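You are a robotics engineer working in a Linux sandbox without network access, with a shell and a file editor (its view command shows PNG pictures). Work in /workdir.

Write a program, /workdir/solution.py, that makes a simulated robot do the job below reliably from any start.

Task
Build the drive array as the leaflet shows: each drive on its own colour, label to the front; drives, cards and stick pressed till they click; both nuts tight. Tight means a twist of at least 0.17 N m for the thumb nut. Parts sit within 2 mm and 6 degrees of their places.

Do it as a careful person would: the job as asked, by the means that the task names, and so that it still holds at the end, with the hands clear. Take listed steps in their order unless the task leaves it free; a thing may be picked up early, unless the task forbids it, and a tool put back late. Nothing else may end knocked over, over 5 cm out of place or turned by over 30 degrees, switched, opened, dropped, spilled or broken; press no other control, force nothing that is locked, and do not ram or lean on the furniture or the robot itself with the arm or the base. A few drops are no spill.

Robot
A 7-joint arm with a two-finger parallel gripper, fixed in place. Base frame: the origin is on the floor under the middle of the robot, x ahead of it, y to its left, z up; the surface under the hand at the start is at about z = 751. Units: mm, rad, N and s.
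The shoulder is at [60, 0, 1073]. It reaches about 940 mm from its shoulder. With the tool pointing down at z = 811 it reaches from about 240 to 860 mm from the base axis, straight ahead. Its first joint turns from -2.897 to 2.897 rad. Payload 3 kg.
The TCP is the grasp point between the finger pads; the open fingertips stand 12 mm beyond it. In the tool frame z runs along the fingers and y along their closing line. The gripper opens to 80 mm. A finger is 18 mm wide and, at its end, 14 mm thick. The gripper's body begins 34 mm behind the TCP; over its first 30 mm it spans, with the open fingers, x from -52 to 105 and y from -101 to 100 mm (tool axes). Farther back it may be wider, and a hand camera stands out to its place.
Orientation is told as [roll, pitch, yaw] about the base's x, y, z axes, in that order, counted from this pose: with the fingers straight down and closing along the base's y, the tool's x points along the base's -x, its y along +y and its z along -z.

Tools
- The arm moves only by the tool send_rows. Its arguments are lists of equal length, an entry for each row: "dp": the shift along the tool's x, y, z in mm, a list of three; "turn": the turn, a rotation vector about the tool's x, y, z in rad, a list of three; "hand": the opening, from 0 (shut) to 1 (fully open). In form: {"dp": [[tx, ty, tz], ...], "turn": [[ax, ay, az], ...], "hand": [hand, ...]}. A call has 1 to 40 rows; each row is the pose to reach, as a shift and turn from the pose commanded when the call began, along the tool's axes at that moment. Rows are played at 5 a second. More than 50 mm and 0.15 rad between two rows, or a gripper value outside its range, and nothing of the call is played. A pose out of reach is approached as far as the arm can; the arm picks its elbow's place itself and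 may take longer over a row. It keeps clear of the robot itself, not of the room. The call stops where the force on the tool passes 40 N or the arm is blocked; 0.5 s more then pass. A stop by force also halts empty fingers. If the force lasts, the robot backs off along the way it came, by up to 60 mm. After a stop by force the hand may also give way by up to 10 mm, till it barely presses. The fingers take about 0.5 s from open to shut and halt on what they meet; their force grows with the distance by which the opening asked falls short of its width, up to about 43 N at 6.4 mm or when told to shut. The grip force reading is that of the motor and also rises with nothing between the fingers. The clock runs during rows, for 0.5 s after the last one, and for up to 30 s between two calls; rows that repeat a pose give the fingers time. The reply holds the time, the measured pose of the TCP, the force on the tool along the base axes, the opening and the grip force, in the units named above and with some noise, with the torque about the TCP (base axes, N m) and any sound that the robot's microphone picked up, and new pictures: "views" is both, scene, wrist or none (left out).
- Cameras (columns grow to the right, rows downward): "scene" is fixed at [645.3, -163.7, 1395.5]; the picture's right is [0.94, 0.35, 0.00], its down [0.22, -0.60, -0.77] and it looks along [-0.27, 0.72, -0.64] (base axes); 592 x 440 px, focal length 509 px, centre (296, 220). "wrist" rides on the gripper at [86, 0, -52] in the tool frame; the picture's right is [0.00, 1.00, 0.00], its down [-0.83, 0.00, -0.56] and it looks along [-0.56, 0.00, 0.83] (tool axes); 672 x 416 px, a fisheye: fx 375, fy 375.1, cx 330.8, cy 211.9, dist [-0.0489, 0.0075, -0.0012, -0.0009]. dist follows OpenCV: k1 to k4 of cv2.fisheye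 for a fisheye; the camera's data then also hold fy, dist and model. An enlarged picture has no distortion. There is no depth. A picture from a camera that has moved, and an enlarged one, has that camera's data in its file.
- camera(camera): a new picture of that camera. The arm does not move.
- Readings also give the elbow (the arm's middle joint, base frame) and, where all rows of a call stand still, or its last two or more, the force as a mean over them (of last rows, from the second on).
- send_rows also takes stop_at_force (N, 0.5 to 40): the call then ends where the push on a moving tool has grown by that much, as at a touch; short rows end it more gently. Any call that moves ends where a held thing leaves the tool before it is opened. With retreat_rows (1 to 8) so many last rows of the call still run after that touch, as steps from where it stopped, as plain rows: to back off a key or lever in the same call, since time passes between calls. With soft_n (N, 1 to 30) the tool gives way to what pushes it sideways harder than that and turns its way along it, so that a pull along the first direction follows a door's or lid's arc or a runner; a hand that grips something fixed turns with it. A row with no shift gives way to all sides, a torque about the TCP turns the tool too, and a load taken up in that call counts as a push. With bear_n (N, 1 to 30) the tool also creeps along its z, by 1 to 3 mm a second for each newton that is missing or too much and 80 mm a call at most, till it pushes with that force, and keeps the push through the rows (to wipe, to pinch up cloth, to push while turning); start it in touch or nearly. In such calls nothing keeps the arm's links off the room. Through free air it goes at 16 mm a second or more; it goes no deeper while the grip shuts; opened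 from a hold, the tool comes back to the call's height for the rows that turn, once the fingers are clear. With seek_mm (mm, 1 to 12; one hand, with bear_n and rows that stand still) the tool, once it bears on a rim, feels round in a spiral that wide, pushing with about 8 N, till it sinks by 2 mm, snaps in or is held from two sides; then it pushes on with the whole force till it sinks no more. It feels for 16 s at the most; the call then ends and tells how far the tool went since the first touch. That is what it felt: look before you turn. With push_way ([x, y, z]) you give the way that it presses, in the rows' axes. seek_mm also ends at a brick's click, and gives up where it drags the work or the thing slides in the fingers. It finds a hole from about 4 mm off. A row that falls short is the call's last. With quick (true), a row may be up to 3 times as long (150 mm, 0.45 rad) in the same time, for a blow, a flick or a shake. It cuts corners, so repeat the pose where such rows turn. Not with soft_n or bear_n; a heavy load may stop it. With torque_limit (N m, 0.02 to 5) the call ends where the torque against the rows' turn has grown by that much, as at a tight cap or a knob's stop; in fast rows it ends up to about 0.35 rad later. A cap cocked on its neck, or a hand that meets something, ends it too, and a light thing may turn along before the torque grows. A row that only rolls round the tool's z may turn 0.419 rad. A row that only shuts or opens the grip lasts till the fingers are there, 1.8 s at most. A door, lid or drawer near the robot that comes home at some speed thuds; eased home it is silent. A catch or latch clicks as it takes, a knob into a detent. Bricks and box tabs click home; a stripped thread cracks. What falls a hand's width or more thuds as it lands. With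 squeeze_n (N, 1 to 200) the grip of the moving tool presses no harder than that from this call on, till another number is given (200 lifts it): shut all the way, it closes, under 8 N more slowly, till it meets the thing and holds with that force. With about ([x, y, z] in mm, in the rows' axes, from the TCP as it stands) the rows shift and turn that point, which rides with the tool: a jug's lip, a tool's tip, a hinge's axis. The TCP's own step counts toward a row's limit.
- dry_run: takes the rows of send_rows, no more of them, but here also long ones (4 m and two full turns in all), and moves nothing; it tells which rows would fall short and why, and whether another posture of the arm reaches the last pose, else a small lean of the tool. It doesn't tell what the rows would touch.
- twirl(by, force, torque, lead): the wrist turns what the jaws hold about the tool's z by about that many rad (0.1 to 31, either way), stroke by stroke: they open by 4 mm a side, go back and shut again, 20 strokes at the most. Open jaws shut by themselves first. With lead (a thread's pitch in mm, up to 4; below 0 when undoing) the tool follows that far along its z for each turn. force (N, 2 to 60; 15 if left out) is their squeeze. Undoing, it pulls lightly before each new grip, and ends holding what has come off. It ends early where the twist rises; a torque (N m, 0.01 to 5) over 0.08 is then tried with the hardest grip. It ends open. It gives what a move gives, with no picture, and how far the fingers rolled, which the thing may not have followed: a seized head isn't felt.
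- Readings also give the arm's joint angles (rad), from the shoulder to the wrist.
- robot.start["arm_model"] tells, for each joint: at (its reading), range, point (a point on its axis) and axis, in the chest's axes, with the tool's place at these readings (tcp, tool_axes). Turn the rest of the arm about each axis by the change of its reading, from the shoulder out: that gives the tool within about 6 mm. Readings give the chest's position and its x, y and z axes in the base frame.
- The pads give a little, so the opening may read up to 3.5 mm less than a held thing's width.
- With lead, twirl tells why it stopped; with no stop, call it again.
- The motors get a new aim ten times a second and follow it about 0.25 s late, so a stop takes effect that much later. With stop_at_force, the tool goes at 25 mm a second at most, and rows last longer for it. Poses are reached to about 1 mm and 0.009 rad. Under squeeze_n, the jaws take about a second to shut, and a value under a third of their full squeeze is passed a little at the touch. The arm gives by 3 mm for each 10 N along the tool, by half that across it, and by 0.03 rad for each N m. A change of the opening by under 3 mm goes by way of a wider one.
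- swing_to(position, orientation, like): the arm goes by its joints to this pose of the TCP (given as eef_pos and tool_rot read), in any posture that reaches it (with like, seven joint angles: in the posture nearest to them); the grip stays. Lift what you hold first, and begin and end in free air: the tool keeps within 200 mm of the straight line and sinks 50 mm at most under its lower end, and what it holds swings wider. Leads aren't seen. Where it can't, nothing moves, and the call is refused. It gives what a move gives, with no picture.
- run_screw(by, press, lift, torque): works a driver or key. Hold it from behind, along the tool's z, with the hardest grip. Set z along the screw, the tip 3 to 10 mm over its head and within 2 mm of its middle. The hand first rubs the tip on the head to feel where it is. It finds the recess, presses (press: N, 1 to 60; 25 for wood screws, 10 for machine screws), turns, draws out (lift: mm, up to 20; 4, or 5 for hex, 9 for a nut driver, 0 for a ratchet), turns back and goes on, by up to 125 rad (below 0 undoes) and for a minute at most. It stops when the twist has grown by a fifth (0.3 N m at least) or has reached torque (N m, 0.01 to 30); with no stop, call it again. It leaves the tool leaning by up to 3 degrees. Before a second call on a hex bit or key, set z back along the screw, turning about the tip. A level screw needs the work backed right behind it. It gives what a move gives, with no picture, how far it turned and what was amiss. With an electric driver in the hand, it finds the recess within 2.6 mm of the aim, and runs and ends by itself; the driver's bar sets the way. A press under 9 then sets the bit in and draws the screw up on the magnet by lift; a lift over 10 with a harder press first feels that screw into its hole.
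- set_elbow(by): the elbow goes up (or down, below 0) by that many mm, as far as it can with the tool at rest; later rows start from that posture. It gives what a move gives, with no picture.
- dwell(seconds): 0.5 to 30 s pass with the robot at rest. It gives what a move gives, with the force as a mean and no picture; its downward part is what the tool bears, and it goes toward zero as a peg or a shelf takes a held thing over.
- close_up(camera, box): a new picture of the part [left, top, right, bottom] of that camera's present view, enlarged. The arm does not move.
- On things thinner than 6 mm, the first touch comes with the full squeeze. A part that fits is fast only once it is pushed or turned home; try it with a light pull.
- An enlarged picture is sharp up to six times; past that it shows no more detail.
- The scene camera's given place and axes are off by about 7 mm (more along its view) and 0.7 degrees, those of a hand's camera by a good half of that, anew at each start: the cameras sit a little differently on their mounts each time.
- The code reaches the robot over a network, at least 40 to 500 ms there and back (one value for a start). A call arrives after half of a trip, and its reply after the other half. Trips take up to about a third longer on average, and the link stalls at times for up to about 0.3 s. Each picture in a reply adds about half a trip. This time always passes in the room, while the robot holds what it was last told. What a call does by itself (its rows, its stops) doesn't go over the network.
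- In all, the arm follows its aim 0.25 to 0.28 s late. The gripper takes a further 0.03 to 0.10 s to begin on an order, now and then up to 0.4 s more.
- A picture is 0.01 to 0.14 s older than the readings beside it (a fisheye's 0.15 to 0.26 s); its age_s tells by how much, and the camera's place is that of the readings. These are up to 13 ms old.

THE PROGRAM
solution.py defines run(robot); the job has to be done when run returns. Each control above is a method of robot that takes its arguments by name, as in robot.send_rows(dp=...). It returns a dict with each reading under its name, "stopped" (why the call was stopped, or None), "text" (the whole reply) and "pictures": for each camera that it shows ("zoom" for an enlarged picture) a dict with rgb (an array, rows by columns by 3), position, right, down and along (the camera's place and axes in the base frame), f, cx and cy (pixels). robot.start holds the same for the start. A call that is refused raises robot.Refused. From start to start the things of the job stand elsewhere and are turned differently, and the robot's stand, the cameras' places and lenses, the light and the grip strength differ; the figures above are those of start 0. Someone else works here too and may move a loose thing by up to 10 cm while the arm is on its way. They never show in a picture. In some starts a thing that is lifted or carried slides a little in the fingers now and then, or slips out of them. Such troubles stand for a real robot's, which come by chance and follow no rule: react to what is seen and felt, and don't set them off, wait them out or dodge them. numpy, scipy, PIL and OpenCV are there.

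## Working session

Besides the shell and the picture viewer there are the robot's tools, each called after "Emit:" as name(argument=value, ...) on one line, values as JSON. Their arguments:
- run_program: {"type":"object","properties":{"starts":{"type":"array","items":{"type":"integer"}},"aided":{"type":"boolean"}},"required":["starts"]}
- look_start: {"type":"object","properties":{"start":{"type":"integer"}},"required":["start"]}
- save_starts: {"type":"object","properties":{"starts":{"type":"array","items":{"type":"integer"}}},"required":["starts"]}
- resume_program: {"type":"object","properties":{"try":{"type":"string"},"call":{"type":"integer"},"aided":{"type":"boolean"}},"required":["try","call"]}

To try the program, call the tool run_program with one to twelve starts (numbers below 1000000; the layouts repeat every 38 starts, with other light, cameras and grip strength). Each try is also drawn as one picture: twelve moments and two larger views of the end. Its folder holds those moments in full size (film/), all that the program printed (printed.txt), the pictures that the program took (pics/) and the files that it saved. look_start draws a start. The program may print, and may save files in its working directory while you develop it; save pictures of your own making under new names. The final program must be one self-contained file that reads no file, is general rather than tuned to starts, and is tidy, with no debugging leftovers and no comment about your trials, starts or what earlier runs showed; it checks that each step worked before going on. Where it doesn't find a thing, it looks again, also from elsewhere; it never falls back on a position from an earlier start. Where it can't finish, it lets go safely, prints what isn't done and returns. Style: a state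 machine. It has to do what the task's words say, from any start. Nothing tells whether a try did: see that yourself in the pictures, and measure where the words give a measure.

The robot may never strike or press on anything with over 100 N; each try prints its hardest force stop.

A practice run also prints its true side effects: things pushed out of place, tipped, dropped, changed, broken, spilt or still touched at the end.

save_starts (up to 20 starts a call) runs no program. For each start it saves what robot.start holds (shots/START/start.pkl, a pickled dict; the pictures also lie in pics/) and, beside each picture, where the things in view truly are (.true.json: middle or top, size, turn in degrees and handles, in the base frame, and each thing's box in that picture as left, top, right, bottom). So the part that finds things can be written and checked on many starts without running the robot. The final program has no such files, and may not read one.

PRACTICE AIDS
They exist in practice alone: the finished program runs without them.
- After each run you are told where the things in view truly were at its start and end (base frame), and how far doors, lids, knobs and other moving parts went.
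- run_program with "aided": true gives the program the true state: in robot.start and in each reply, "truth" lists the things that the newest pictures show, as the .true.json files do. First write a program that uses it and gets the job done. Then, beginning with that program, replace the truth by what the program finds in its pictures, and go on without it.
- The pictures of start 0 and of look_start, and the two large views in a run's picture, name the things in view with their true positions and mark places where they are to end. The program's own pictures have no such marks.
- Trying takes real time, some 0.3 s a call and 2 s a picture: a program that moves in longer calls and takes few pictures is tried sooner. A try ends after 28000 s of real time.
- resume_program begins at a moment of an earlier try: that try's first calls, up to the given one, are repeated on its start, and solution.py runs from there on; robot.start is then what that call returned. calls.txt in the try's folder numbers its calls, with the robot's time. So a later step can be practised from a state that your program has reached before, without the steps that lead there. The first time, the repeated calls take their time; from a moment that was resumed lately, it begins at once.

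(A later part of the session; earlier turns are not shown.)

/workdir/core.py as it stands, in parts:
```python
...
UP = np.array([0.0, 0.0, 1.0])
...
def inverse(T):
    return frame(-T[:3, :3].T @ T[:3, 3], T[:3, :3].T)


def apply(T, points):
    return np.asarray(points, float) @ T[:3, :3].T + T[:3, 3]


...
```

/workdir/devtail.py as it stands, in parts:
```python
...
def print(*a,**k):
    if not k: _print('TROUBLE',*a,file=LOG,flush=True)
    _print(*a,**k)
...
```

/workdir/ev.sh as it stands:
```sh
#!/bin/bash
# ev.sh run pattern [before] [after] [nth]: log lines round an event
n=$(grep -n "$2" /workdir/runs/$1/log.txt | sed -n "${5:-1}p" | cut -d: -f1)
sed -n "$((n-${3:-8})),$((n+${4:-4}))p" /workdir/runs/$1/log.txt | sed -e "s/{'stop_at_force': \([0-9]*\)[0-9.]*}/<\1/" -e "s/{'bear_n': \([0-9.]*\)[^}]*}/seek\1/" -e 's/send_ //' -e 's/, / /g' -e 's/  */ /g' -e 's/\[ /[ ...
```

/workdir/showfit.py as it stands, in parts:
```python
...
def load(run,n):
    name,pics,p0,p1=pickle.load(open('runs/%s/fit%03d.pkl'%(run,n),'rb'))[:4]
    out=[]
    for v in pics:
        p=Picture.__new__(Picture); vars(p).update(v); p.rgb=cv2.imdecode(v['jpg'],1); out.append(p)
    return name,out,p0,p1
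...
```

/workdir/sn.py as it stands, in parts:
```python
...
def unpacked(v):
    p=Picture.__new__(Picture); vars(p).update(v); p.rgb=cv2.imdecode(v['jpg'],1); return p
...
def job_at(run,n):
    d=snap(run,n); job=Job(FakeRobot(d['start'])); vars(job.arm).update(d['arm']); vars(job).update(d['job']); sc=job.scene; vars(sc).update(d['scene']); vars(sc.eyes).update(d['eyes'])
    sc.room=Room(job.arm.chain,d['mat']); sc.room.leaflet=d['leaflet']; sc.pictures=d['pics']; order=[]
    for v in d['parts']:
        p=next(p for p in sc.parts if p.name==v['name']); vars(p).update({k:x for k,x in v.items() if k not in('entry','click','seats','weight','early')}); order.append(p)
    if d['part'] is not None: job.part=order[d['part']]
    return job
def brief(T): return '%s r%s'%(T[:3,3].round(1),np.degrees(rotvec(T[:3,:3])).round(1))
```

Emit:
run_program(starts=[2,16,24,5,11,34,21,13], aided=true)

```text
start 2: the program ran to its end; ended at 798 s after 386 calls; force stops 0; side effects: none; picture: runs/030_start2/film.png
truly, at the start (base frame, mm): array chassis middle [672.0, 93.0, 826.0], turned -91.0 degrees; guide comb middle [681.0, 488.0, 782.0], turned 154.0 degrees; long sleeve middle [752.0, 435.0, 780.0], turned 122.0 degrees; guide comb middle [500.0, 371.0, 782.0], turned -50.0 degrees; long sleeve middle [681.0, 585.0, 779.0], turned -128.0 degrees; top plate middle [481.0, 242.0, 762.0], turned 110.0 degrees; black fan middle [537.0, -29.0, 782.0], turned 45.0 degrees; white dust filter middle [696.0, -168.0, 788.0], turned -84.0 degrees; purple cache battery middle [524.0, 84.0, 773.0], turned -148.0 degrees; red array drive middle [663.0, 320.0, 813.0], turned -71.0 degrees; yellow array drive middle [606.0, 300.0, 813.0], turned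 -71.0 degrees; green array drive middle [691.0, 330.0, 813.0], turned -71.0 degrees; blue array drive middle [635.0, 310.0, 813.0], turned -71.0 degrees; thumb nut middle [465.0, -3.0, 762.0], turned 45.0 degrees; thumb nut middle [781.0, 113.0, 762.0], turned -11.0 degrees; red controller card middle [661.0, -81.0, 790.0], turned -84.0 degrees
truly, at the end (base frame, mm): array chassis middle [671.0, 93.0, 826.0], turned -91.0 degrees; guide comb middle [671.0, 52.0, 796.0], turned -91.0 degrees; long sleeve middle [672.0, 136.0, 854.0], turned -69.0 degrees; guide comb middle [672.0, 134.0, 796.0], turned 89.0 degrees; long sleeve middle [681.0, 585.0, 779.0], turned -128.0 degrees; top plate middle [481.0, 242.0, 762.0], turned 110.0 degrees; black fan middle [537.0, -29.0, 782.0], turned 45.0 degrees; white dust filter middle [696.0, -168.0, 788.0], turned -84.0 degrees; purple cache battery middle [524.0, 84.0, 773.0], turned -148.0 degrees; red array drive middle [663.0, 320.0, 813.0], turned -71.0 degrees; yellow array drive middle [606.0, 300.0, 813.0], turned -71.0 degrees; green array drive middle [691.0, 330.0, 813.0], turned -71.0 degrees; blue array drive middle [635.0, 310.0, 813.0], turned -71.0 degrees; thumb nut middle [465.0, -3.0, 762.0], turned 45.0 degrees; thumb nut middle [781.0, 113.0, 762.0], turned -11.0 degrees; red controller card middle [661.0, -81.0, 790.0], turned -84.0 degrees
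second sleeve: the hand has no room for it
second sleeve: it is not where it was
second sleeve: it is not where it was
second sleeve: it is not where it was
second sleeve: it is not where it was
Not done: second sleeve, purple battery, red controller card, dust filter, orange stick, fan, green drive, blue drive, yellow drive, red drive, top plate, first thumb nut, second thumb nut
done 4 real 1122s

start 16: the program ran to its end; ended at 567 s after 257 calls; force stops 0; side effects: none; picture: runs/030_start16/film.png
truly, at the start (base frame, mm): array chassis middle [344.0, 503.0, 826.0], turned 25.0 degrees; guide comb middle [144.0, 747.0, 782.0], turned 45.0 degrees; long sleeve middle [273.0, 782.0, 780.0], turned -122.0 degrees; guide comb middle [-79.0, 646.0, 782.0], turned -172.0 degrees; long sleeve middle [72.0, 794.0, 780.0], turned -45.0 degrees; top plate middle [53.0, 698.0, 762.0], turned 44.0 degrees; black fan middle [349.0, 219.0, 782.0], turned -110.0 degrees; white dust filter middle [546.0, 322.0, 788.0], turned -56.0 degrees; purple cache battery middle [392.0, 268.0, 773.0], turned -89.0 degrees; red array drive middle [251.0, 682.0, 813.0], turned -51.0 degrees; yellow array drive middle [204.0, 644.0, 813.0], turned -51.0 degrees; green array drive middle [274.0, 701.0, 813.0], turned -51.0 degrees; blue array drive middle [228.0, 663.0, 813.0], turned -51.0 degrees; thumb nut middle [171.0, 395.0, 762.0], turned -148.0 degrees; thumb nut middle [434.0, 202.0, 762.0], turned 137.0 degrees; red controller card middle [474.0, 383.0, 790.0], turned -56.0 degrees
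truly, at the end (base frame, mm): array chassis middle [344.0, 503.0, 826.0], turned 25.0 degrees; guide comb middle [144.0, 747.0, 782.0], turned 45.0 degrees; long sleeve middle [273.0, 782.0, 780.0], turned -122.0 degrees; guide comb middle [-79.0, 646.0, 782.0], turned -172.0 degrees; long sleeve middle [72.0, 794.0, 780.0], turned -45.0 degrees; top plate middle [53.0, 698.0, 762.0], turned 44.0 degrees; black fan middle [410.0, 549.0, 796.0], turned 25.0 degrees; white dust filter middle [546.0, 322.0, 788.0], turned -56.0 degrees; purple cache battery middle [262.0, 423.0, 787.0], turned -155.0 degrees; red array drive middle [251.0, 682.0, 813.0], turned -51.0 degrees; yellow array drive middle [204.0, 644.0, 813.0], turned -51.0 degrees; green array drive middle [274.0, 701.0, 813.0], turned -51.0 degrees; blue array drive middle [228.0, 663.0, 813.0], turned -51.0 degrees; thumb nut middle [171.0, 395.0, 762.0], turned -148.0 degrees; thumb nut middle [434.0, 202.0, 762.0], turned 137.0 degrees; red controller card middle [474.0, 383.0, 790.0], turned -56.0 degrees
done 3 real 782s

start 24: the program ran to its end; ended at 762 s after 307 calls; force stops 0; side effects: none; picture: runs/030_start24/film.png
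truly, at the start (base frame, mm): array chassis middle [436.0, 502.0, 826.0], turned 62.0 degrees; guide comb middle [204.0, 838.0, 782.0], turned -137.0 degrees; long sleeve middle [306.0, 592.0, 780.0], turned -26.0 degrees; guide comb middle [85.0, 752.0, 782.0], turned 41.0 degrees; long sleeve middle [406.0, 673.0, 780.0], turned 152.0 degrees; top plate middle [173.0, 552.0, 762.0], turned -27.0 degrees; black fan middle [571.0, 237.0, 782.0], turned 32.0 degrees; white dust filter middle [680.0, 337.0, 788.0], turned -49.0 degrees; purple cache battery middle [350.0, 297.0, 773.0], turned 159.0 degrees; red array drive middle [269.0, 711.0, 813.0], turned -52.0 degrees; yellow array drive middle [222.0, 674.0, 813.0], turned -52.0 degrees; green array drive middle [293.0, 730.0, 813.0], turned -52.0 degrees; blue array drive middle [246.0, 693.0, 813.0], turned -52.0 degrees; thumb nut middle [16.0, 617.0, 762.0], turned 41.0 degrees; thumb nut middle [441.0, 223.0, 762.0], turned 116.0 degrees; red controller card middle [601.0, 389.0, 790.0], turned -49.0 degrees
truly, at the end (base frame, mm): array chassis middle [436.0, 501.0, 826.0], turned 61.0 degrees; guide comb middle [416.0, 465.0, 796.0], turned -119.0 degrees; long sleeve middle [306.0, 592.0, 780.0], turned -26.0 degrees; guide comb middle [455.0, 538.0, 796.0], turned 61.0 degrees; long sleeve middle [406.0, 673.0, 780.0], turned 152.0 degrees; top plate middle [173.0, 552.0, 762.0], turned -27.0 degrees; white dust filter middle [680.0, 337.0, 788.0], turned -49.0 degrees; purple cache battery middle [350.0, 297.0, 773.0], turned 159.0 degrees; red array drive middle [269.0, 711.0, 813.0], turned -52.0 degrees; yellow array drive middle [222.0, 674.0, 813.0], turned -52.0 degrees; green array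 drive middle [293.0, 730.0, 813.0], turned -52.0 degrees; blue array drive middle [246.0, 693.0, 813.0], turned -52.0 degrees; thumb nut middle [16.0, 617.0, 762.0], turned 41.0 degrees; thumb nut middle [441.0, 223.0, 762.0], turned 116.0 degrees; card stand middle [632.0, 354.0, 761.0], turned -49.0 degrees; leaflet middle [653.0, 734.0, 883.0], turned -46.0 degrees
first comb: it does not go in
first comb: it does not go in
first comb: it does not go in
done 2 real 1078s

start 5: the program ran to its end; ended at 446 s after 222 calls; force stops 0; side effects: none; picture: runs/030_start5/film.png
truly, at the start (base frame, mm): array chassis middle [542.0, -6.0, 826.0], turned 4.0 degrees; guide comb middle [507.0, 390.0, 782.0], turned -62.0 degrees; long sleeve middle [622.0, 232.0, 780.0], turned -97.0 degrees; guide comb middle [618.0, 373.0, 782.0], turned 154.0 degrees; long sleeve middle [403.0, 106.0, 780.0], turned -97.0 degrees; top plate middle [360.0, 245.0, 762.0], turned 67.0 degrees; black fan middle [363.0, 61.0, 782.0], turned -81.0 degrees; white dust filter middle [591.0, -264.0, 788.0], turned -94.0 degrees; purple cache battery middle [304.0, -24.0, 773.0], turned -148.0 degrees; red array drive middle [529.0, 236.0, 813.0], turned -94.0 degrees; yellow array drive middle [469.0, 240.0, 813.0], turned -94.0 degrees; green array drive middle [559.0, 234.0, 813.0], turned -94.0 degrees; blue array drive middle [499.0, 238.0, 813.0], turned -94.0 degrees; thumb nut middle [345.0, 141.0, 762.0], turned 180.0 degrees; thumb nut middle [426.0, -165.0, 762.0], turned -2.0 degrees; red controller card middle [572.0, -171.0, 790.0], turned -94.0 degrees
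truly, at the end (base frame, mm): array chassis middle [542.0, -6.0, 826.0], turned 4.0 degrees; guide comb middle [507.0, 390.0, 782.0], turned -62.0 degrees; long sleeve middle [622.0, 232.0, 780.0], turned -97.0 degrees; guide comb middle [618.0, 373.0, 782.0], turned 154.0 degrees; long sleeve middle [403.0, 106.0, 780.0], turned -97.0 degrees; top plate middle [360.0, 245.0, 762.0], turned 67.0 degrees; black fan middle [620.0, 14.0, 796.0], turned 4.0 degrees; white dust filter middle [652.0, 16.0, 796.0], turned -176.0 degrees; purple cache battery middle [304.0, -24.0, 773.0], turned -148.0 degrees; red array drive middle [529.0, 236.0, 813.0], turned -94.0 degrees; yellow array drive middle [469.0, 240.0, 813.0], turned -94.0 degrees; green array drive middle [559.0, 234.0, 813.0], turned -94.0 degrees; blue array drive middle [499.0, 238.0, 813.0], turned -94.0 degrees; thumb nut middle [345.0, 141.0, 762.0], turned 180.0 degrees; thumb nut middle [426.0, -165.0, 762.0], turned -2.0 degrees; red controller card middle [572.0, -171.0, 790.0], turned -94.0 degrees
done 2 real 715s

start 11: the program ran to its end; ended at 539 s after 251 calls; force stops 0; side effects: none; picture: runs/030_start11/film.png
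truly, at the start (base frame, mm): array chassis middle [623.0, 141.0, 826.0], turned -90.0 degrees; guide comb middle [765.0, 201.0, 782.0], turned 172.0 degrees; long sleeve middle [470.0, 256.0, 780.0], turned 99.0 degrees; guide comb middle [519.0, 574.0, 782.0], turned 116.0 degrees; long sleeve middle [683.0, 556.0, 780.0], turned 74.0 degrees; top plate middle [514.0, 382.0, 762.0], turned -174.0 degrees; black fan middle [464.0, 141.0, 782.0], turned -10.0 degrees; white dust filter middle [715.0, -132.0, 788.0], turned -90.0 degrees; purple cache battery middle [498.0, -117.0, 773.0], turned -129.0 degrees; red array drive middle [733.0, 410.0, 813.0], turned -86.0 degrees; yellow array drive middle [673.0, 406.0, 813.0], turned -86.0 degrees; green array drive middle [763.0, 412.0, 813.0], turned -86.0 degrees; blue array drive middle [703.0, 408.0, 813.0], turned -86.0 degrees; thumb nut middle [585.0, 512.0, 762.0], turned -2.0 degrees; thumb nut middle [538.0, -32.0, 762.0], turned 59.0 degrees; red controller card middle [690.0, -41.0, 790.0], turned -90.0 degrees
truly, at the end (base frame, mm): array chassis middle [623.0, 141.0, 826.0], turned -90.0 degrees; guide comb middle [765.0, 201.0, 782.0], turned 172.0 degrees; long sleeve middle [470.0, 256.0, 780.0], turned 99.0 degrees; guide comb middle [519.0, 574.0, 782.0], turned 116.0 degrees; long sleeve middle [683.0, 556.0, 780.0], turned 74.0 degrees; top plate middle [514.0, 382.0, 762.0], turned -174.0 degrees; black fan middle [464.0, 141.0, 782.0], turned -10.0 degrees; white dust filter middle [638.0, 29.0, 796.0], turned -90.0 degrees; purple cache battery middle [498.0, -117.0, 773.0], turned -129.0 degrees; red array drive middle [733.0, 410.0, 813.0], turned -86.0 degrees; yellow array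 drive middle [673.0, 406.0, 813.0], turned -86.0 degrees; green array drive middle [763.0, 412.0, 813.0], turned -86.0 degrees; blue array drive middle [703.0, 408.0, 813.0], turned -86.0 degrees; thumb nut middle [585.0, 512.0, 762.0], turned -2.0 degrees; thumb nut middle [538.0, -32.0, 762.0], turned 59.0 degrees; red controller card middle [691.0, -41.0, 790.0], turned -89.0 degrees
done 2 real 778s

start 34: the program ran to its end; ended at 598 s after 317 calls; force stops 0; side effects: none; picture: runs/030_start34/film.png
truly, at the start (base frame, mm): array chassis middle [306.0, 487.0, 826.0], turned -157.0 degrees; guide comb middle [222.0, 618.0, 782.0], turned 138.0 degrees; long sleeve middle [183.0, 367.0, 780.0], turned 143.0 degrees; guide comb middle [-20.0, 769.0, 782.0], turned -100.0 degrees; long sleeve middle [92.0, 458.0, 780.0], turned -16.0 degrees; top plate middle [66.0, 552.0, 762.0], turned 137.0 degrees; black fan middle [298.0, 263.0, 782.0], turned -60.0 degrees; white dust filter middle [528.0, 333.0, 788.0], turned -41.0 degrees; purple cache battery middle [169.0, 321.0, 773.0], turned -11.0 degrees; red array drive middle [144.0, 733.0, 813.0], turned -72.0 degrees; yellow array drive middle [87.0, 715.0, 813.0], turned -72.0 degrees; green array drive middle [172.0, 742.0, 813.0], turned -72.0 degrees; blue array drive middle [115.0, 724.0, 813.0], turned -72.0 degrees; thumb nut middle [228.0, 307.0, 762.0], turned -153.0 degrees; thumb nut middle [394.0, 274.0, 762.0], turned -160.0 degrees; red controller card middle [442.0, 374.0, 790.0], turned -41.0 degrees
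truly, at the end (base frame, mm): array chassis middle [306.0, 487.0, 826.0], turned -157.0 degrees; guide comb middle [268.0, 470.0, 796.0], turned -157.0 degrees; long sleeve middle [183.0, 367.0, 780.0], turned 143.0 degrees; guide comb middle [344.0, 503.0, 796.0], turned 23.0 degrees; long sleeve middle [92.0, 458.0, 780.0], turned -16.0 degrees; top plate middle [66.0, 552.0, 762.0], turned 137.0 degrees; black fan middle [298.0, 263.0, 782.0], turned -60.0 degrees; white dust filter middle [528.0, 333.0, 788.0], turned -41.0 degrees; purple cache battery middle [169.0, 321.0, 773.0], turned -11.0 degrees; red array drive middle [291.0, 520.0, 827.0], turned -156.0 degrees; yellow array drive middle [301.0, 498.0, 827.0], turned -157.0 degrees; green array drive middle [310.0, 476.0, 827.0], turned -157.0 degrees; blue array drive middle [320.0, 454.0, 827.0], turned -157.0 degrees; thumb nut middle [228.0, 307.0, 762.0], turned -153.0 degrees; thumb nut middle [394.0, 274.0, 762.0], turned -160.0 degrees; red controller card middle [442.0, 374.0, 790.0], turned -41.0 degrees
done 6 real 965s

start 21: the program ran to its end; ended at 796 s after 375 calls; force stops 0; side effects: none; picture: runs/030_start21/film.png
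truly, at the start (base frame, mm): array chassis middle [340.0, 420.0, 826.0], turned 147.0 degrees; guide comb middle [108.0, 735.0, 782.0], turned 129.0 degrees; long sleeve middle [43.0, 586.0, 780.0], turned 83.0 degrees; guide comb middle [-8.0, 619.0, 782.0], turned -22.0 degrees; long sleeve middle [131.0, 827.0, 780.0], turned 134.0 degrees; top plate middle [83.0, 406.0, 762.0], turned 60.0 degrees; black fan middle [469.0, 508.0, 782.0], turned 97.0 degrees; white dust filter middle [603.0, 285.0, 788.0], turned -37.0 degrees; purple cache battery middle [406.0, 110.0, 773.0], turned -149.0 degrees; red array drive middle [200.0, 633.0, 813.0], turned -32.0 degrees; yellow array drive middle [167.0, 582.0, 813.0], turned -32.0 degrees; green array drive middle [216.0, 658.0, 813.0], turned -32.0 degrees; blue array drive middle [183.0, 607.0, 813.0], turned -32.0 degrees; thumb nut middle [222.0, 303.0, 762.0], turned -3.0 degrees; thumb nut middle [472.0, 166.0, 762.0], turned 30.0 degrees; red controller card middle [515.0, 320.0, 790.0], turned -37.0 degrees
truly, at the end (base frame, mm): array chassis middle [340.0, 420.0, 826.0], turned 147.0 degrees; guide comb middle [375.0, 397.0, 796.0], turned -33.0 degrees; long sleeve middle [43.0, 586.0, 780.0], turned 83.0 degrees; guide comb middle [305.0, 442.0, 796.0], turned 147.0 degrees; long sleeve middle [131.0, 827.0, 780.0], turned 134.0 degrees; top plate middle [83.0, 406.0, 762.0], turned 60.0 degrees; black fan middle [469.0, 508.0, 782.0], turned 97.0 degrees; white dust filter middle [603.0, 285.0, 788.0], turned -37.0 degrees; red array drive middle [360.0, 450.0, 827.0], turned 147.0 degrees; yellow array drive middle [347.0, 430.0, 827.0], turned 147.0 degrees; green array drive middle [334.0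, 410.0, 827.0], turned 147.0 degrees; blue array drive middle [321.0, 390.0, 827.0], turned 147.0 degrees; thumb nut middle [222.0, 303.0, 762.0], turned -3.0 degrees; thumb nut middle [472.0, 166.0, 762.0], turned 30.0 degrees; red controller card middle [515.0, 320.0, 790.0], turned -37.0 degrees; teal memory module middle [568.0, 312.0, 773.0], turned -37.0 degrees
done 6 real 1147s

start 13: the program crashed; ended at 332 s after 159 calls; force stops 0; side effects: arr sleeve is still touched; arr drive yellow is still touched; picture: runs/030_start13/film.png
truly, at the start (base frame, mm): array chassis middle [303.0, 395.0, 826.0], turned -116.0 degrees; guide comb middle [127.0, 514.0, 782.0], turned -31.0 degrees; long sleeve middle [172.0, 827.0, 780.0], turned 145.0 degrees; guide comb middle [80.0, 715.0, 782.0], turned 7.0 degrees; long sleeve middle [184.0, 759.0, 780.0], turned 32.0 degrees; top plate middle [3.0, 566.0, 762.0], turned -63.0 degrees; black fan middle [374.0, 163.0, 782.0], turned -153.0 degrees; white dust filter middle [568.0, 311.0, 788.0], turned -47.0 degrees; purple cache battery middle [458.0, 197.0, 773.0], turned 16.0 degrees; red array drive middle [237.0, 632.0, 813.0], turned -16.0 degrees; yellow array drive middle [220.0, 574.0, 813.0], turned -16.0 degrees; green array drive middle [245.0, 660.0, 813.0], turned -16.0 degrees; blue array drive middle [228.0, 603.0, 813.0], turned -16.0 degrees; thumb nut middle [154.0, 304.0, 762.0], turned -38.0 degrees; thumb nut middle [211.0, 246.0, 762.0], turned 65.0 degrees; red controller card middle [488.0, 361.0, 790.0], turned -47.0 degrees
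truly, at the end (base frame, mm): array chassis middle [303.0, 395.0, 826.0], turned -116.0 degrees; guide comb middle [321.0, 432.0, 796.0], turned 63.0 degrees; long sleeve middle [172.0, 827.0, 780.0], turned 145.0 degrees; guide comb middle [285.0, 358.0, 796.0], turned -116.0 degrees; long sleeve middle [124.0, 434.0, 807.0], turned 20.0 degrees; top plate middle [3.0, 566.0, 762.0], turned -63.0 degrees; black fan middle [374.0, 163.0, 782.0], turned -153.0 degrees; white dust filter middle [568.0, 311.0, 788.0], turned -47.0 degrees; purple cache battery middle [458.0, 197.0, 773.0], turned 16.0 degrees; red array drive middle [237.0, 632.0, 813.0], turned -16.0 degrees; yellow array drive middle [220.0, 577.0, 813.0], turned -17.0 degrees; green array drive middle [245.0, 660.0, 813.0], turned -16.0 degrees; blue array drive middle [228.0, 603.0, 813.0], turned -16.0 degrees; thumb nut middle [154.0, 304.0, 762.0], turned -38.0 degrees; thumb nut middle [211.0, 246.0, 762.0], turned 65.0 degrees; red controller card middle [488.0, 361.0, 790.0], turned -47.0 degrees
Traceback (most recent call last):
  File "solution.py", line 2438, in run
    if dropping and st=='lift' and job.state=='carry' and job.part.kind==dropping[0]: drop(job,*dropping[1:]); dropping=None
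                                                                                      ~~~~^^^^^^^^^^^^^^^^^^^
  File "solution.py", line 2408, in drop
    T=raised(T,752+height-apply(T,o)[:,2].min()); sc.travel(T,o); arm.grip=80.
                                                  ~~~~~~~~~^^^^^
  File "solution.py", line 1543, in travel
    raise Trouble(f'the arm was stopped on its way ({arm.stopped})', 'recover')
<run_path>.Trouble: ('the arm was stopped on its way (stopped in row 11: the arm was blocked (hand on something outside); the commanded pose is now the measured one)', 'recover')
```

```bash
cd /workdir; ./ev.sh 030_start2 "no room" 8 22 1 | cut -c1-170
```

```text
 #244 3 seek6.0 F [-0.31 -0.2 1.65] o 13.5 rel [-0.3 -1. 0.1] r[-0.3 -0.3 0.3] went: [-0.5 1.2 -61.2] | stopped in row 3: it sank and bears again or i
 #245 8 <6 F [-0.9 -0.2 0.0] o 13.5 rel [-0.3 -0.9 0.1] r[-0.3 -0.3 0.3] STOP
#245 release (875s)
#247 check (879s)
 fit 38 seated sleeve q0.91 [56 50] d [-0.6 0. 0.5] r[0. 0. -0.] 90 90 64 62 s0.14
#251 choose (884s)
#251 locate second sleeve (884s)
 fit 39 loose sleeve q0.82 [86] d [-2. -0.6 0.] r[-0.6 2. -0.1] s0.26
TROUBLE second sleeve: the hand has no room for it
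#254 search (894s)
#276 choose (928s)
#276 locate second sleeve (928s)
TROUBLE second sleeve: it is not where it was
#285 search (943s)
```

```bash
cd /workdir && for s in 16 5 11 24; do echo "== $s"; grep -E "DROPPED|TRUTH|plan |TROUBLE|locate|park" runs/030_start$s/log.txt | sed -e 's/  */ /g' | cut -c1-110 | head -32; done
```

```text
== 16
#54 pic21 locate memory card (303s)
 plan 1.7 w68 lean7 pad [ 0. 0. 25.5] [80. 76.] True z14 
#92 pic30 locate purple battery (393s)
 plan 0.8 w18 lean7 pad [ 0. 0. 25.5] [31.8 25.8] True z14 
 TRUTH #115 carry purple cache battery [ 81. 515. 769.] -151.0 90
DROPPED search
#138 pic41 locate purple battery (500s)
 plan 0.7 w18 lean38 pad [ 0. 8.2 36. ] [31.8 31.8] False z-0 
#172 pic50 park (577s)
#179 pic50 locate purple battery (597s)
 plan 0.7 w18 lean7 pad [ 0. 0. 25.5] [31.8 25.8] True z14 
#219 pic59 locate fan (691s)
 plan 0.8 w25 lean14 pad [ 0. -8.6 36. ] [38.8 32.8] True z14 
== 5
#57 pic21 locate dust filter (321s)
 plan 0.5 w60 lean0 pad [ 0. 0. 44.] [73.7 67.7] True z14 
#96 pic31 locate fan (418s)
 plan 1.6 w60 lean14 pad [ 0. 0. 36.] [73.7 67.7] True z14 
 TRUTH #118 carry black fan [ 399. -271. 764.] -63.0 90
DROPPED search
#141 pic42 locate fan (514s)
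 plan 0.6 w60 lean68 pad [-0.4 0. 38.3] [73.7 73.7] False z-0 
 TRUTH #165 pick black fan [ 399. -271. 765.] 31.0 90
#175 pic51 park (617s)
 HELD #176 park black fan [-0.5 0.1 0.1 4. 0.2]
 HELD #177 park black fan [-0.8 -0.2 0.7 0. -0.1]
#183 pic51 locate fan (635s)
 plan 0.8 w60 lean14 pad [ 0. 0. 36.] [73.7 67.7] True z14 
== 11
#55 pic21 locate dust filter (295s)
 plan 0.1 w60 lean0 pad [ 0. 0. 36.] [73.7 67.7] True z14 
 TRUTH #78 carry white dust filter [474. 13. 755.] 180.0 90
DROPPED search
#101 pic32 locate dust filter (424s)
 plan 6.4 w60 lean90 pad [ -9. -16.6 30. ] [74. 74.] False z3 
 TRUTH #124 pick white dust filter [474. 12. 756.] -91.0 90
#133 pic41 park (514s)
 HELD #134 park white dust filter [-1. 0.8 -0.6 90. 87.6]
 HELD #135 park white dust filter [ -0.6 0.5 -0.1 90. -82.8]
 HELD #136 park white dust filter [ -1.4 0.1 -0.1 90. -49.8]
 HELD #137 park white dust filter [ -1.1 1. -0.1 90. -56.8]
 HELD #138 park white dust filter [ -0.9 1. 0.1 90. -47.8]
 HELD #139 park white dust filter [ -0.9 1. 0.1 90. -21.8]
#140 pic41 locate dust filter (529s)
 plan 1.5 w60 lean68 pad [-9.8 0. 46.7] [73.7 73.7] False z-0 
 TRUTH #155 pick white dust filter [460. 12. 755.] 132.0 90
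#165 pic47 park (579s)
#172 pic47 locate dust filter (597s)
 plan 0.3 w60 lean7 pad [ 0. 0. 36.] [73.7 67.7] True z14 
#213 pic57 locate orange stick (687s)
 plan 0.3 w8 lean0 pad [ 2.5 0. 31. ] [22. 16.] True z14 
== 24
#54 pic21 locate first comb (304s)
 plan 5.1 w20 lean36 pad [ 2.3 0. 59. ] [34. 28.] True z14 turn0 
 TRUTH #77 carry guide comb [255. 379. 782.] -1.0 0
DROPPED search
#100 pic32 locate first comb (448s)
 plan 1.7 w20 lean21 pad [ 2.3 -44. 36. ] [34. 28.] True z14 turn0 
#133 pic41 park (551s)
 HELD #134 park guide comb [ 2.6 4.4 -4.5 2. -0.2]
 HELD #135 park guide comb [ 1.6 -4.7 -31.2 0. 1. ]
#138 pic41 locate first comb (564s)
 plan 1.7 w20 lean21 pad [ 2.3 -44. 36. ] [34. 28.] True z14 turn0 
TROUBLE first comb: it does not go in
TROUBLE first comb: it does not go in
TROUBLE first comb: it does not go in
#262 pic64 locate second comb (961s)
 plan 2.1 w20 lean21 pad [ 2.3 44. 44. ] [34. 28.] True z14 turn0 
```

```bash
cd /workdir && ./ev.sh 030_start24 "#100 pic32 locate" 2 75 1 | cut -c1-150
```

```text
#100 choose (428s)
#100 locate first comb (448s)
 fit 6 loose comb q0.94 [120 120 108] d [0. 0. -0.] r[0. -0. 0.] s0.07
 fit 7 loose comb q0.80 [137 137 121] d [-0. 0. -0.] r[-0. 0.1 -0.] s0.07
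 fit 8 loose comb q0.38 [229 229 213] d [-0. -0. 0.] r[0. 0. 0.] s0.07
 fit 9 loose comb q0.34 [224 224 212] d [0.1 0.1 -0.1] r[0.1 -0.1 -0.] s0.08
 fit 10 loose comb q1.00 [120] d [0.2 0.1 0.] r[-0.1 -0.1 -0.1] s0.21
 fit 11 loose comb q0.93 [120 108] d [0.2 0. 0.2] r[0.1 -0.3 0.1] s0.09
 fit 12 loose comb q0.99 [108] d [0.2 0.5 -0.1] r[0. 0.2 -0.2] s0.51
 plan 1.7 w20 lean21 pad [2.3 -44. 36.] [34. 28.] True z14 turn0 
#116 pick (510s)
 #117 3 F [0.06 -0.14 0.09] o 33.5 
 #118 8 F [0.03 -0.13 -0.03] o 33.5 
 #123 3 F [0.14 -0.38 0.57] o 19.9 
#123 lift (519s)
 HELD #124 lift guide comb [1.6 0.6 0.9 0. 0.3]
 fit 13 held comb q0.99 [20] d [0.2 1. 0.7] r[0.1 -0. -0.] nom q0.99 [0.2 1. 0.7] s0.59
#127 carry (531s)
 HELD #129 carry guide comb [2.2 0.6 0.9 5. -0.3]
 HELD #130 carry guide comb [2.5 0.7 0.1 0. -0.]
#130 examine (543s)
 fit 14 held comb q0.57 [22 75] d [0.4 -3. 4.6] r[2.1 0. 0.1] nom q0.47 [0.4 0.2 1.9] SLID s0.36
#133 park (551s)
 HELD #134 park guide comb [2.6 4.4 -4.5 2. -0.2]
 #134 swing 0 F [0.1 -0.4 -0.9] o 19.9 rel [0.1 0.5 185.5] r[-0.1 0.2 0.2] 
 HELD #135 park guide comb [1.6 -4.7 -31.2 0. 1.]
 #135 11 <5 F [0.2 1.0 0.0] o 19.2 rel [1.2 0.7 31.2] r[0. 0.2 0.] 
 #136 4 <3 F [-0.6 -0.7 0.3] o 19.1 rel [1.2 0.8 31.1] r[-0.1 0.2 0.] STOP
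 #137 3 F [-0.07 0.11 0.1] o 34.1 rel [1.7 -0.3 31.] r[-0.1 0.2 0.1] 
#138 locate first comb (564s)
 fit 15 loose comb q0.98 [212] d [-0.6 -4. -0.1] r[-0. -0. 1.7] s0.12
 fit 16 loose comb q0.91 [212 108] d [0.3 -0.1 -0.1] r[-0.1 -0.2 0.2] s0.07
 fit 17 loose comb q0.97 [108] d [0.3 0.1 -0.1] r[0.1 0. -0.3] s0.47
 plan 1.7 w20 lean21 pad [2.3 -44. 36.] [34. 28.] True z14 turn0 
#146 pick (588s)
 #147 3 F [-0.15 -0.2 0.06] o 34.2 
 #148 8 F [0.0 0.06 -0.12] o 34.2 
 #153 3 F [0.16 0.34 -0.04] o 19.7 
#153 lift (597s)
 HELD #154 lift guide comb [2.3 0.3 0. 0. 0.1]
 fit 18 held comb q0.91 [20 74] d [0. -0.8 0.8] r[0.4 0.1 0.] nom q0.91 [0. -0.8 0.8] SURE s0.24
#157 carry (608s)
#159 examine (620s)
 fit 19 held comb q0.56 [15 98] d [0. 8.9 5.7] r[1.2 0.1 -0.1] nom q0.50 [0.1 -0. 1.1] s0.69
#162 align (627s)
 fit 20 chassis q0.69 [288] d [-0.6 0.7 0.] r[-0. 0. 0.] s0.06
 fit 21 chassis q0.97 [288] d [1.6 0.7 0.] r[0. -0. -0.] s0.05
#166 insert (635s)
 #167 2 <5 F [0.4 -0.7 -1.5] o 19.7 rel [-0.5 0.2 147.8] r[-0.2 0.1 0.1] 
 #168 2 <5 F [0.5 0.7 -1.6] o 19.7 rel [0.2 -1.4 142.5] r[-0.2 0.1 -0.] 
 #169 2 <5 F [0.1 0.5 -0.7] o 19.7 rel [-0.9 -0.1 137.1] r[-0.2 0.1 0.1] 
 #170 20 <5 F [0.5 0.6 -1.7] o 19.7 rel [0.7 0.2 134.4] r[0.2 0. 0.1] STOP
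 HELD #171 insert guide comb [2.2 0.8 0.7 3. -0.3]
 #171 3 seek5.3 F [0.49 -0.65 2.28] o 19.7 rel [-1.8 -0.6 120.3] r[1.3 0.3 1.4] went: [0.4 -1.7 -14.4] | stopped in row 3: it sank and bears again or 
 #172 3 F [0.25 -0.29 0.09] o 19.7 rel [-1.8 -0.6 120.3] r[1.3 0.3 1.4] 
 HELD #173 insert guide comb [2.4 0.4 4. 6. -0.2]
 #173 7 <5 F [2.2 -1.9 0.3] o 19.7 rel [-1.8 -2.4 120.] r[1.4 0. 1.4] STOP
 HELD #174 insert guide comb [3.4 0.8 4.6 8. -0.9]
 #174 3 seek5.3 F [0.64 0.08 4.05] o 19.7 rel [-2.5 -3.2 116.4] r[2.3 0.2 4.1] went: [2.0 1.1 -2.0]
 #175 3 F [-1.18 1.44 4.72] o 19.7 rel [-2.3 -3.2 116.4] r[2.3 0.2 4.2] 
 #176 7 <5 F [0.3 1.1 0.6] o 19.7 rel [-2. -3.7 115.8] r[2.2 -0.2 3.9] STOP
 HELD #177 insert guide comb [2.9 1.5 6.5 11. -0.7]
 #177 3 seek5.3 F [-1.07 1.19 4.08] o 19.7 rel [-1.9 -4.9 114.5] r[2.3 1.2 6.9] went: [1.9 1.8 -1.5]
 #178 3 F [-3.62 0.48 4.29] o 19.7 rel [-1.9 -4.9 114.5] r[2.3 1.1 6.7] 
 #179 7 <5 F [-2.3 0.7 1.4] o 19.7 rel [-1.3 -5. 114.3] r[2. 1. 6.7] STOP
 #180 3 seek5.3 F [-1.03 0.44 4.15] o 19.7 rel [-1.6 -4.9 115.3] r[2.9 1.5 8.3] went: [0.8 1.2 0.2]
 HELD #181 insert guide comb [2.5 2.1 5. 8. 0.1]
 #181 6 <6 F [0.9 -0.2 -0.6] o 19.7 rel [-0.8 -4.7 125.] r[2.9 1.4 8.] 
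TROUBLE first comb: it does not go in
#181 carry (740s)
 HELD #183 carry guide comb [3. 2. 4.9 5. 0.2]
#183 examine (745s)
 fit 22 chassis q0.85 [289] d [-0.5 -0.5 0.] r[-0. 0. 0.] s0.05
 fit 23 chassis q0.84 [289] d [-0.6 -0.5 0.] r[-0. -0. 0.1] s0.05
 fit 24 held comb q0.75 [16 84] d [0.2 7.2 11.3] r[7.5 0. 0.] nom q0.30 [-0. 0.7 -1.1] SURE SLID s0.56
#187 align (755s)
 HELD #188 align guide comb [2.1 -2.4 -6. 20. -0.1]
```

```bash
cd /workdir && ./ev.sh 030_start24 "#187 pic" 0 110 1 | grep -v "chassis\| 3 F\| 8 F" | cut -c1-130 | head -70; python3 showfit.py 030_start24 14 19 s480; grep -h "held comb" runs/030_start*/log.txt | sed 's/.*held comb//; s/  */ /g' | cut -c1-100
```

```text
#187 align (755s)
 HELD #188 align guide comb [2.1 -2.4 -6. 20. -0.1]
 HELD #189 align guide comb [1.5 -1.9 -5.7 2. 0.2]
#192 insert (772s)
 #193 2 <5 F [-0.7 -0.2 -1.0] o 19.7 rel [-0.9 -0.7 148.3] r[-0. -0.1 -0.3] 
 #194 2 <5 F [0.1 -0.2 -0.4] o 19.7 rel [0.7 -0.1 142.6] r[-0. -0.1 -0.3] 
 #195 2 <5 F [-0.1 0.0 -0.1] o 19.7 rel [0.9 0.4 140.6] r[-0. -0.1 -0.3] STOP
 #196 6 <4 F [-0.2 0.0 -0.9] o 19.7 rel [-0.2 -0.1 151.5] r[-0. -0.1 -0.3] 
TROUBLE first comb: it does not go in
#196 carry (779s)
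#198 examine (783s)
 fit 31 held comb q0.88 [18 40] d [0. -3.1 -2.5] r[-1.5 -0.1 0.] nom q0.88 [0. -3.1 -2.5] SURE s0.59
#202 align (792s)
 HELD #203 align guide comb [2.1 0.7 -3.7 20. 0.2]
 HELD #204 align guide comb [2.5 0.7 -4. 0. 0.2]
#207 insert (809s)
 #208 2 <5 F [-0.6 0.3 -0.7] o 19.7 rel [1. -0. 147.8] r[0.1 0. 0.2] 
 #209 2 <5 F [1.2 -0.3 -0.7] o 19.7 rel [-0.4 -1.7 141.5] r[0.1 0. 0.2] 
 #210 1 <5 F [0.4 0.7 0.3] o 19.7 rel [0.5 -0.2 137.6] r[0.1 0. 0.2] 
 #211 20 <5 F [-0.5 0.2 0.0] o 19.7 rel [0.4 0.2 137.5] r[0.5 0. 0.3] STOP
 #212 3 seek5.19 F [-0.34 -0.66 0.13] o 19.7 rel [0.1 -0.9 56.3] r[-1. -1.1 0.2] went: [-0.2 -0.7 -67.5]
 #214 7 <5 F [0.0 -1.1 -0.5] o 19.7 rel [-0.1 -0.8 36.5] r[-1.1 -1.2 0.1] 
 #216 7 <5 F [-0.2 -0.1 -0.8] o 19.7 rel [-0.1 -1. 16.8] r[-1.1 -0.8 0.5] STOP
 #218 3 <5 F [-1.5 -2.4 -0.2] o 19.7 rel [-0.1 -0.5 8.9] r[-0.8 -1.1 0.3] 
 HELD #219 insert guide comb [2. 1. -1.9 1. -0.2]
 #219 10 <5 F [0.5 -1.1 -1.4] o 19.7 rel [0. -0.9 5.8] r[-0.9 -0.9 0.3] STOP
 #220 3 seek5.19 F [-0.11 -0.39 4.0] o 19.7 rel [-1.2 -0.4 2.8] r[-0.2 0.3 0.8] went: [-0.1 0.1 -3.5] | stopped in row 3: it sank 
 #221 4 <5 F [-0.4 -0.6 0.6] o 19.7 rel [-1.3 -0.5 2.8] r[-0.2 0.3 0.8] STOP
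 #222 3 seek5.19 F [-1.22 -0.66 3.65] o 19.7 rel [-1.1 -0.5 3.] r[-0.1 -0.4 -0.8] went: [-0.6 -1.4 0.0] | stopped in row 3: it san
 #223 6 <5 F [0.6 0.0 -0.7] o 19.7 rel [-0.5 -0.6 15.6] r[-0.1 -0.4 -0.9] 
TROUBLE first comb: it does not go in
#223 carry (857s)
#225 examine (866s)
 fit 36 held comb q0.88 [16 54] d [0. 0.5 2.] r[0.5 0. -0.] nom q0.88 [0. 0.5 2.] SURE s0.64
#229 align (874s)
 HELD #230 align guide comb [1.7 0. -4.6 1. -0.1]
#233 insert (883s)
 #234 2 <5 F [0.5 -0.1 -1.3] o 19.7 rel [0.4 -0.5 148.6] r[-0.2 -0.1 0.2] 
 #235 2 <5 F [0.1 -0.1 -0.5] o 19.7 rel [-0.3 -0.2 140.7] r[-0.2 -0.1 0.2] 
 #236 1 <5 F [0.4 0.7 -1.9] o 19.7 rel [-0.3 -0.1 137.7] r[-0.2 -0.1 0.2] 
 #237 20 <5 F [0.4 -0.6 -0.2] o 19.7 rel [-0. -0.2 126.2] r[0. -0.1 0.3] STOP
 #238 3 seek5.16 F [-0.26 0.15 -0.18] o 19.7 rel [-0.9 -0.7 47.3] r[-0.9 -0.1 0.3] went: [-1.0 -0.7 -78.0]
 #240 7 <5 F [-0.3 -0.4 -0.4] o 19.7 rel [-0.8 -0.6 27.6] r[-0.9 -0.1 0.3] 
 #242 6 <5 F [0.8 1.1 -1.4] o 19.7 rel [-0.7 -0.6 9.3] r[-0.9 -0.1 0.3] 
 #243 11 <5 F [-0.7 0.3 0.1] o 19.7 rel [-1.2 -0.8 4.4] r[-0.5 -0.1 0.1] STOP
 #244 3 seek5.16 F [-0.87 0.23 3.87] o 19.7 rel [-1.2 -1.1 4.2] r[-0.5 -0.5 -0.4] went: [-0.2 -1.0 -0.2]
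 #245 6 <5 F [-1.1 3.7 0.2] o 19.7 rel [-1.5 -0.9 7.4] r[-0.4 -0.5 -0.5] STOP
#245 release (932s)
 HELD #246 release guide comb [3.9 2.6 -7.4 0. -1.]
#247 check (935s)
 fit 39 seated comb q0.50 [85 60] d [0. 0.3 -0.7] r[0.4 -0.3 -0.2] 49 28 29 29 27 29 s0.21
#251 press (942s)
 #253 swing 0 F [0.3 -0.7 -0.1] o 0.0 tcp [3. 33.9 173.] left 101.0 
 #254 6 <5 F [-0.3 -0.4 0.0] o 0.0 tcp [2.9 33.4 90.7] left 18.7 
 #255 2 <5 F [-0.5 0.6 0.2] o 0.0 tcp [2.7 35. 83.8] left 11.8 
 #256 2 <5 F [-0.9 0.8 0.1] o 0.0 tcp [2.2 33.9 77.9] left 5.9 
 #257 6 <10 F [0.1 0.0 0.1] o 0.0 tcp [2.3 33.8 72.2] left 0.2 
 #258 8 <10 F [0.0 -0.7 2.0] o 0.0 tcp [2.6 34. 72.2] left 0.2 STOP
#258 check (954s)
 fit 40 seated comb q1.00 [81] d [-0.2 -0.3 -0.5] r[0.4 -0.6 -0.3] 99 61 47 43 s0.38
#262 choose (961s)
#262 locate second comb (961s)
 fit 41 loose comb q0.97 [120] d [-0.4 -0.2 0.1] r[-0.1 -0. 0.2] s0.23
 fit 42 loose comb q0.86 [120 108] d [-0.5 0.3 0.5] r[0.2 0.3 0.1] s0.09
 fit 43 loose comb q0.98 [108] d [-0.2 -0.9 0.3] r[-0.1 0.1 -0.1] s0.38
 plan 2.1 w20 lean21 pad [2.3 44. 44.] [34. 28.] True z14 turn0 
#269 pick (976s)
#276 lift (983s)
 HELD #277 lift guide comb [2.2 0.4 0.1 0. -0.5]
 fit 44 held comb q0.97 [100 21] d [-0.2 -0.2 0.6] r[0. 0. 0.] nom q0.97 [-0.2 -0.2 0.6] SURE s0.15
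 q0.94 [78, 40] d [-0.1 0.1 0.3] r[-0.1 0. -0. ] nom q0.94 [-0.1 0.1 0.3] SURE s0.14
 q0.89 [78, 202] d [ 0.1 -0. 0.7] r[ 0.3 0. -0. ] nom q0.89 [ 0.1 -0. 0.7] SURE s0.11
 q0.99 [73, 37] d [0.2 0. 0.5] r[ 0.2 -0.1 0. ] nom q0.99 [0.2 0. 0.5] SURE s0.16
 q0.89 [73, 123] d [0.5 0.3 0.3] r[-0. -0.2 0.1] nom q0.89 [0.5 0.3 0.3] SURE s0.11
 q0.93 [82, 67] d [0.3 0.5 0.5] r[ 0.1 -0.2 0.1] nom q0.93 [0.3 0.5 0.5] SURE s0.20
 q0.77 [83, 57] d [ 0.3 -0.5 0.4] r[-0.3 -0.1 0.1] nom q0.77 [ 0.3 -0.5 0.4] SURE s0.10
 q0.89 [20, 85] d [ 0.1 -0.4 0.1] r[-0.2 -0.1 0. ] nom q0.89 [ 0.1 -0.4 0.1] SURE s0.26
 q0.80 [20, 129] d [0. 0.4 0. ] r[-0. -0. 0.] nom q0.80 [0. 0.4 0. ] SURE s0.13
 q0.92 [80, 43] d [0.1 0.1 0.8] r[-0. 0. 0.1] nom q0.92 [0.1 0.1 0.8] SURE s0.11
 q0.93 [81, 195] d [0.3 0. 1.1] r[0.1 0. 0.1] nom q0.93 [0.3 0. 1.1] SURE s0.09
 q0.87 [14, 36] d [0. 1.1 1. ] r[-0.2 0.1 0.1] nom q0.87 [0. 1.1 1. ] SURE s0.32
 q0.87 [14, 189] d [-0.1 -0.2 1.5] r[ 0.2 -0. -0. ] nom q0.87 [-0.1 -0.2 1.5] SURE s0.48
 q0.33 [57] d [-0.2 5.5 -4.1] r[ 3. -0. 0.1] nom q0.17 [ 0.1 0.1 -0.1] s0.66
 q0.94 [52] d [ 0.1 5.9 -0.3] r[-0. -0. -0.] nom q0.18 [ 0.1 0.5 -0.5] SLID s0.23
 q0.86 [69] d [0. 0.6 0.8] r[ 0.5 -0. -0. ] nom q0.86 [0. 0.6 0.8] s0.24
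 q0.93 [69] d [-0. 0.1 0.8] r[ 0.2 -0. -0. ] nom q0.93 [-0. 0.1 0.8] s0.21
 q0.89 [58, 15] d [0.2 1.9 1.2] r[1.3 0. 0.1] nom q0.89 [0.2 1.9 1.2] SURE s0.35
 q0.99 [20] d [0.2 1. 0.7] r[ 0.1 -0. -0. ] nom q0.99 [0.2 1. 0.7] s0.59
 q0.57 [22, 75] d [ 0.4 -3. 4.6] r[2.1 0. 0.1] nom q0.47 [0.4 0.2 1.9] SLID s0.36
 q0.91 [20, 74] d [ 0. -0.8 0.8] r[0.4 0.1 0. ] nom q0.91 [ 0. -0.8 0.8] SURE s0.24
 q0.56 [15, 98] d [0. 8.9 5.7] r[ 1.2 0.1 -0.1] nom q0.50 [ 0.1 -0. 1.1] s0.69
 q0.75 [16, 84] d [ 0.2 7.2 11.3] r[7.5 0. 0. ] nom q0.30 [-0. 0.7 -1.1] SURE SLID s0.56
 q0.88 [18, 40] d [ 0. -3.1 -2.5] r[-1.5 -0.1 0. ] nom q0.88 [ 0. -3.1 -2.5] SURE s0.59
 q0.88 [16, 54] d [0. 0.5 2. ] r[ 0.5 0. -0. ] nom q0.88 [0. 0.5 2. ] SURE s0.64
 q0.97 [100, 21] d [-0.2 -0.2 0.6] r[0. 0. 0.] nom q0.97 [-0.2 -0.2 0.6] SURE s0.15
 q0.79 [100, 145] d [-0.4 0.2 2.3] r[-0.4 -0.1 -0.2] nom q0.79 [-0.4 0.2 2.3] SURE s0.11
 q0.77 [73, 69] d [ 0.3 -0. 1. ] r[-0.3 -0.1 0.1] nom q0.77 [ 0.3 -0. 1. ] SURE s0.13
 q0.95 [73, 196] d [ 0.2 -0.1 1.3] r[-0.1 -0. -0. ] nom q0.95 [ 0.2 -0.1 1.3] SURE s0.12
 q0.91 [74, 33] d [0.3 0. 0.1] r[-0.4 0. 0. ] nom q0.91 [0.3 0. 0.1] SURE s0.20
 q0.94 [74, 124] d [0.4 0.3 0.5] r[-0.1 -0.1 0.1] nom q0.94 [0.4 0.3 0.5] SURE s0.11
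```

View /workdir/tmp/v.png

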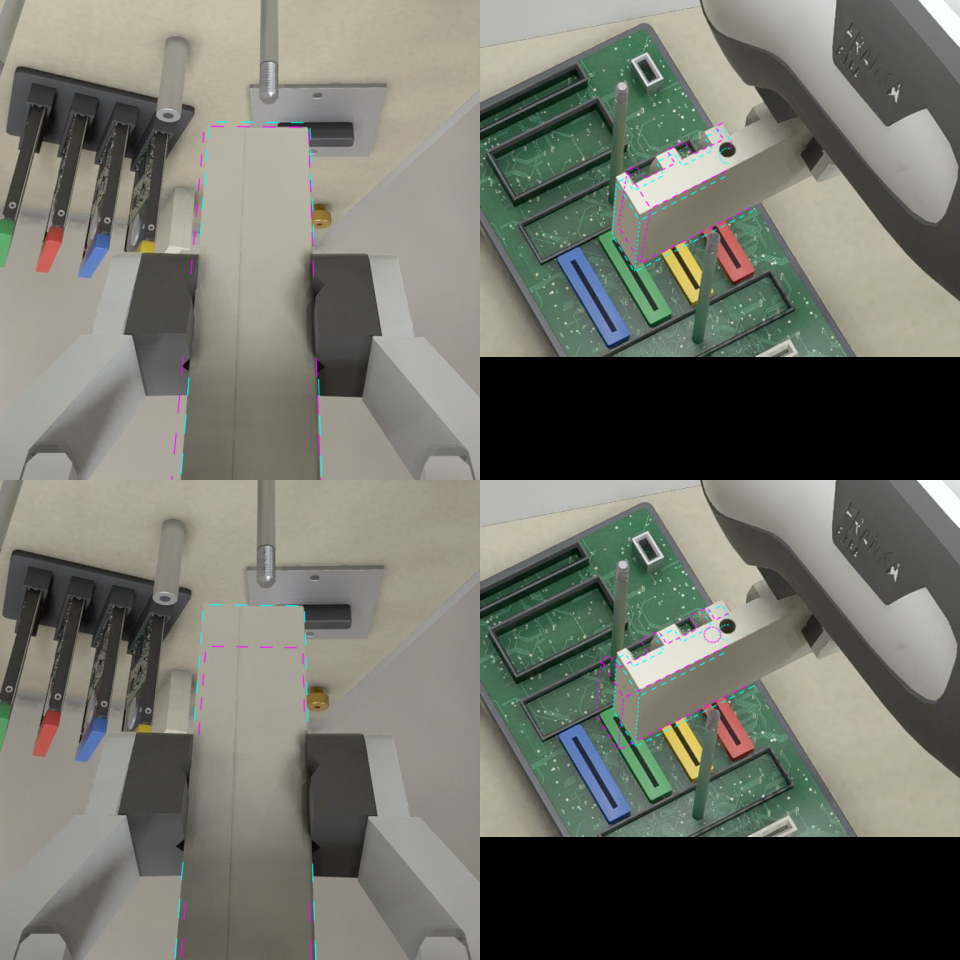

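```bash
cd /workdir && cat > t30.py <<'E'
from sn import *
job=job_at('030_start2',251); sc=job.scene; room=sc.room; back=inverse(room.mat)
p=[p for p in sc.parts if p.kind=='sleeve' and not p.done][0]
print('survey',brief(back@p.pose))
name,pics,a,b=pickle.load(open('runs/030_start2/fit039.pkl','rb')); print('fit39',brief(back@b), apply(back@b,UP*28.5), apply(back,[681,585,779]))
print(brief(room.mat),apply(back,unpacked(pics[0]).eye))
E
python3 t30.py; python3 showfit.py 030_start2 39 s500
```

```text
survey [419.7 -68.4  -0.3] r[ 2.3  8.8 -5. ]
fit39 [417.6 -68.8   0. ] r[ 1.8 10.8 -5. ] [422.93 -69.9   28.03] [423.24 -69.84  27.02]
[611.1 161.8 752. ] r[ 0.  0. 90.] [ 249.05 -139.3   292.42]
```

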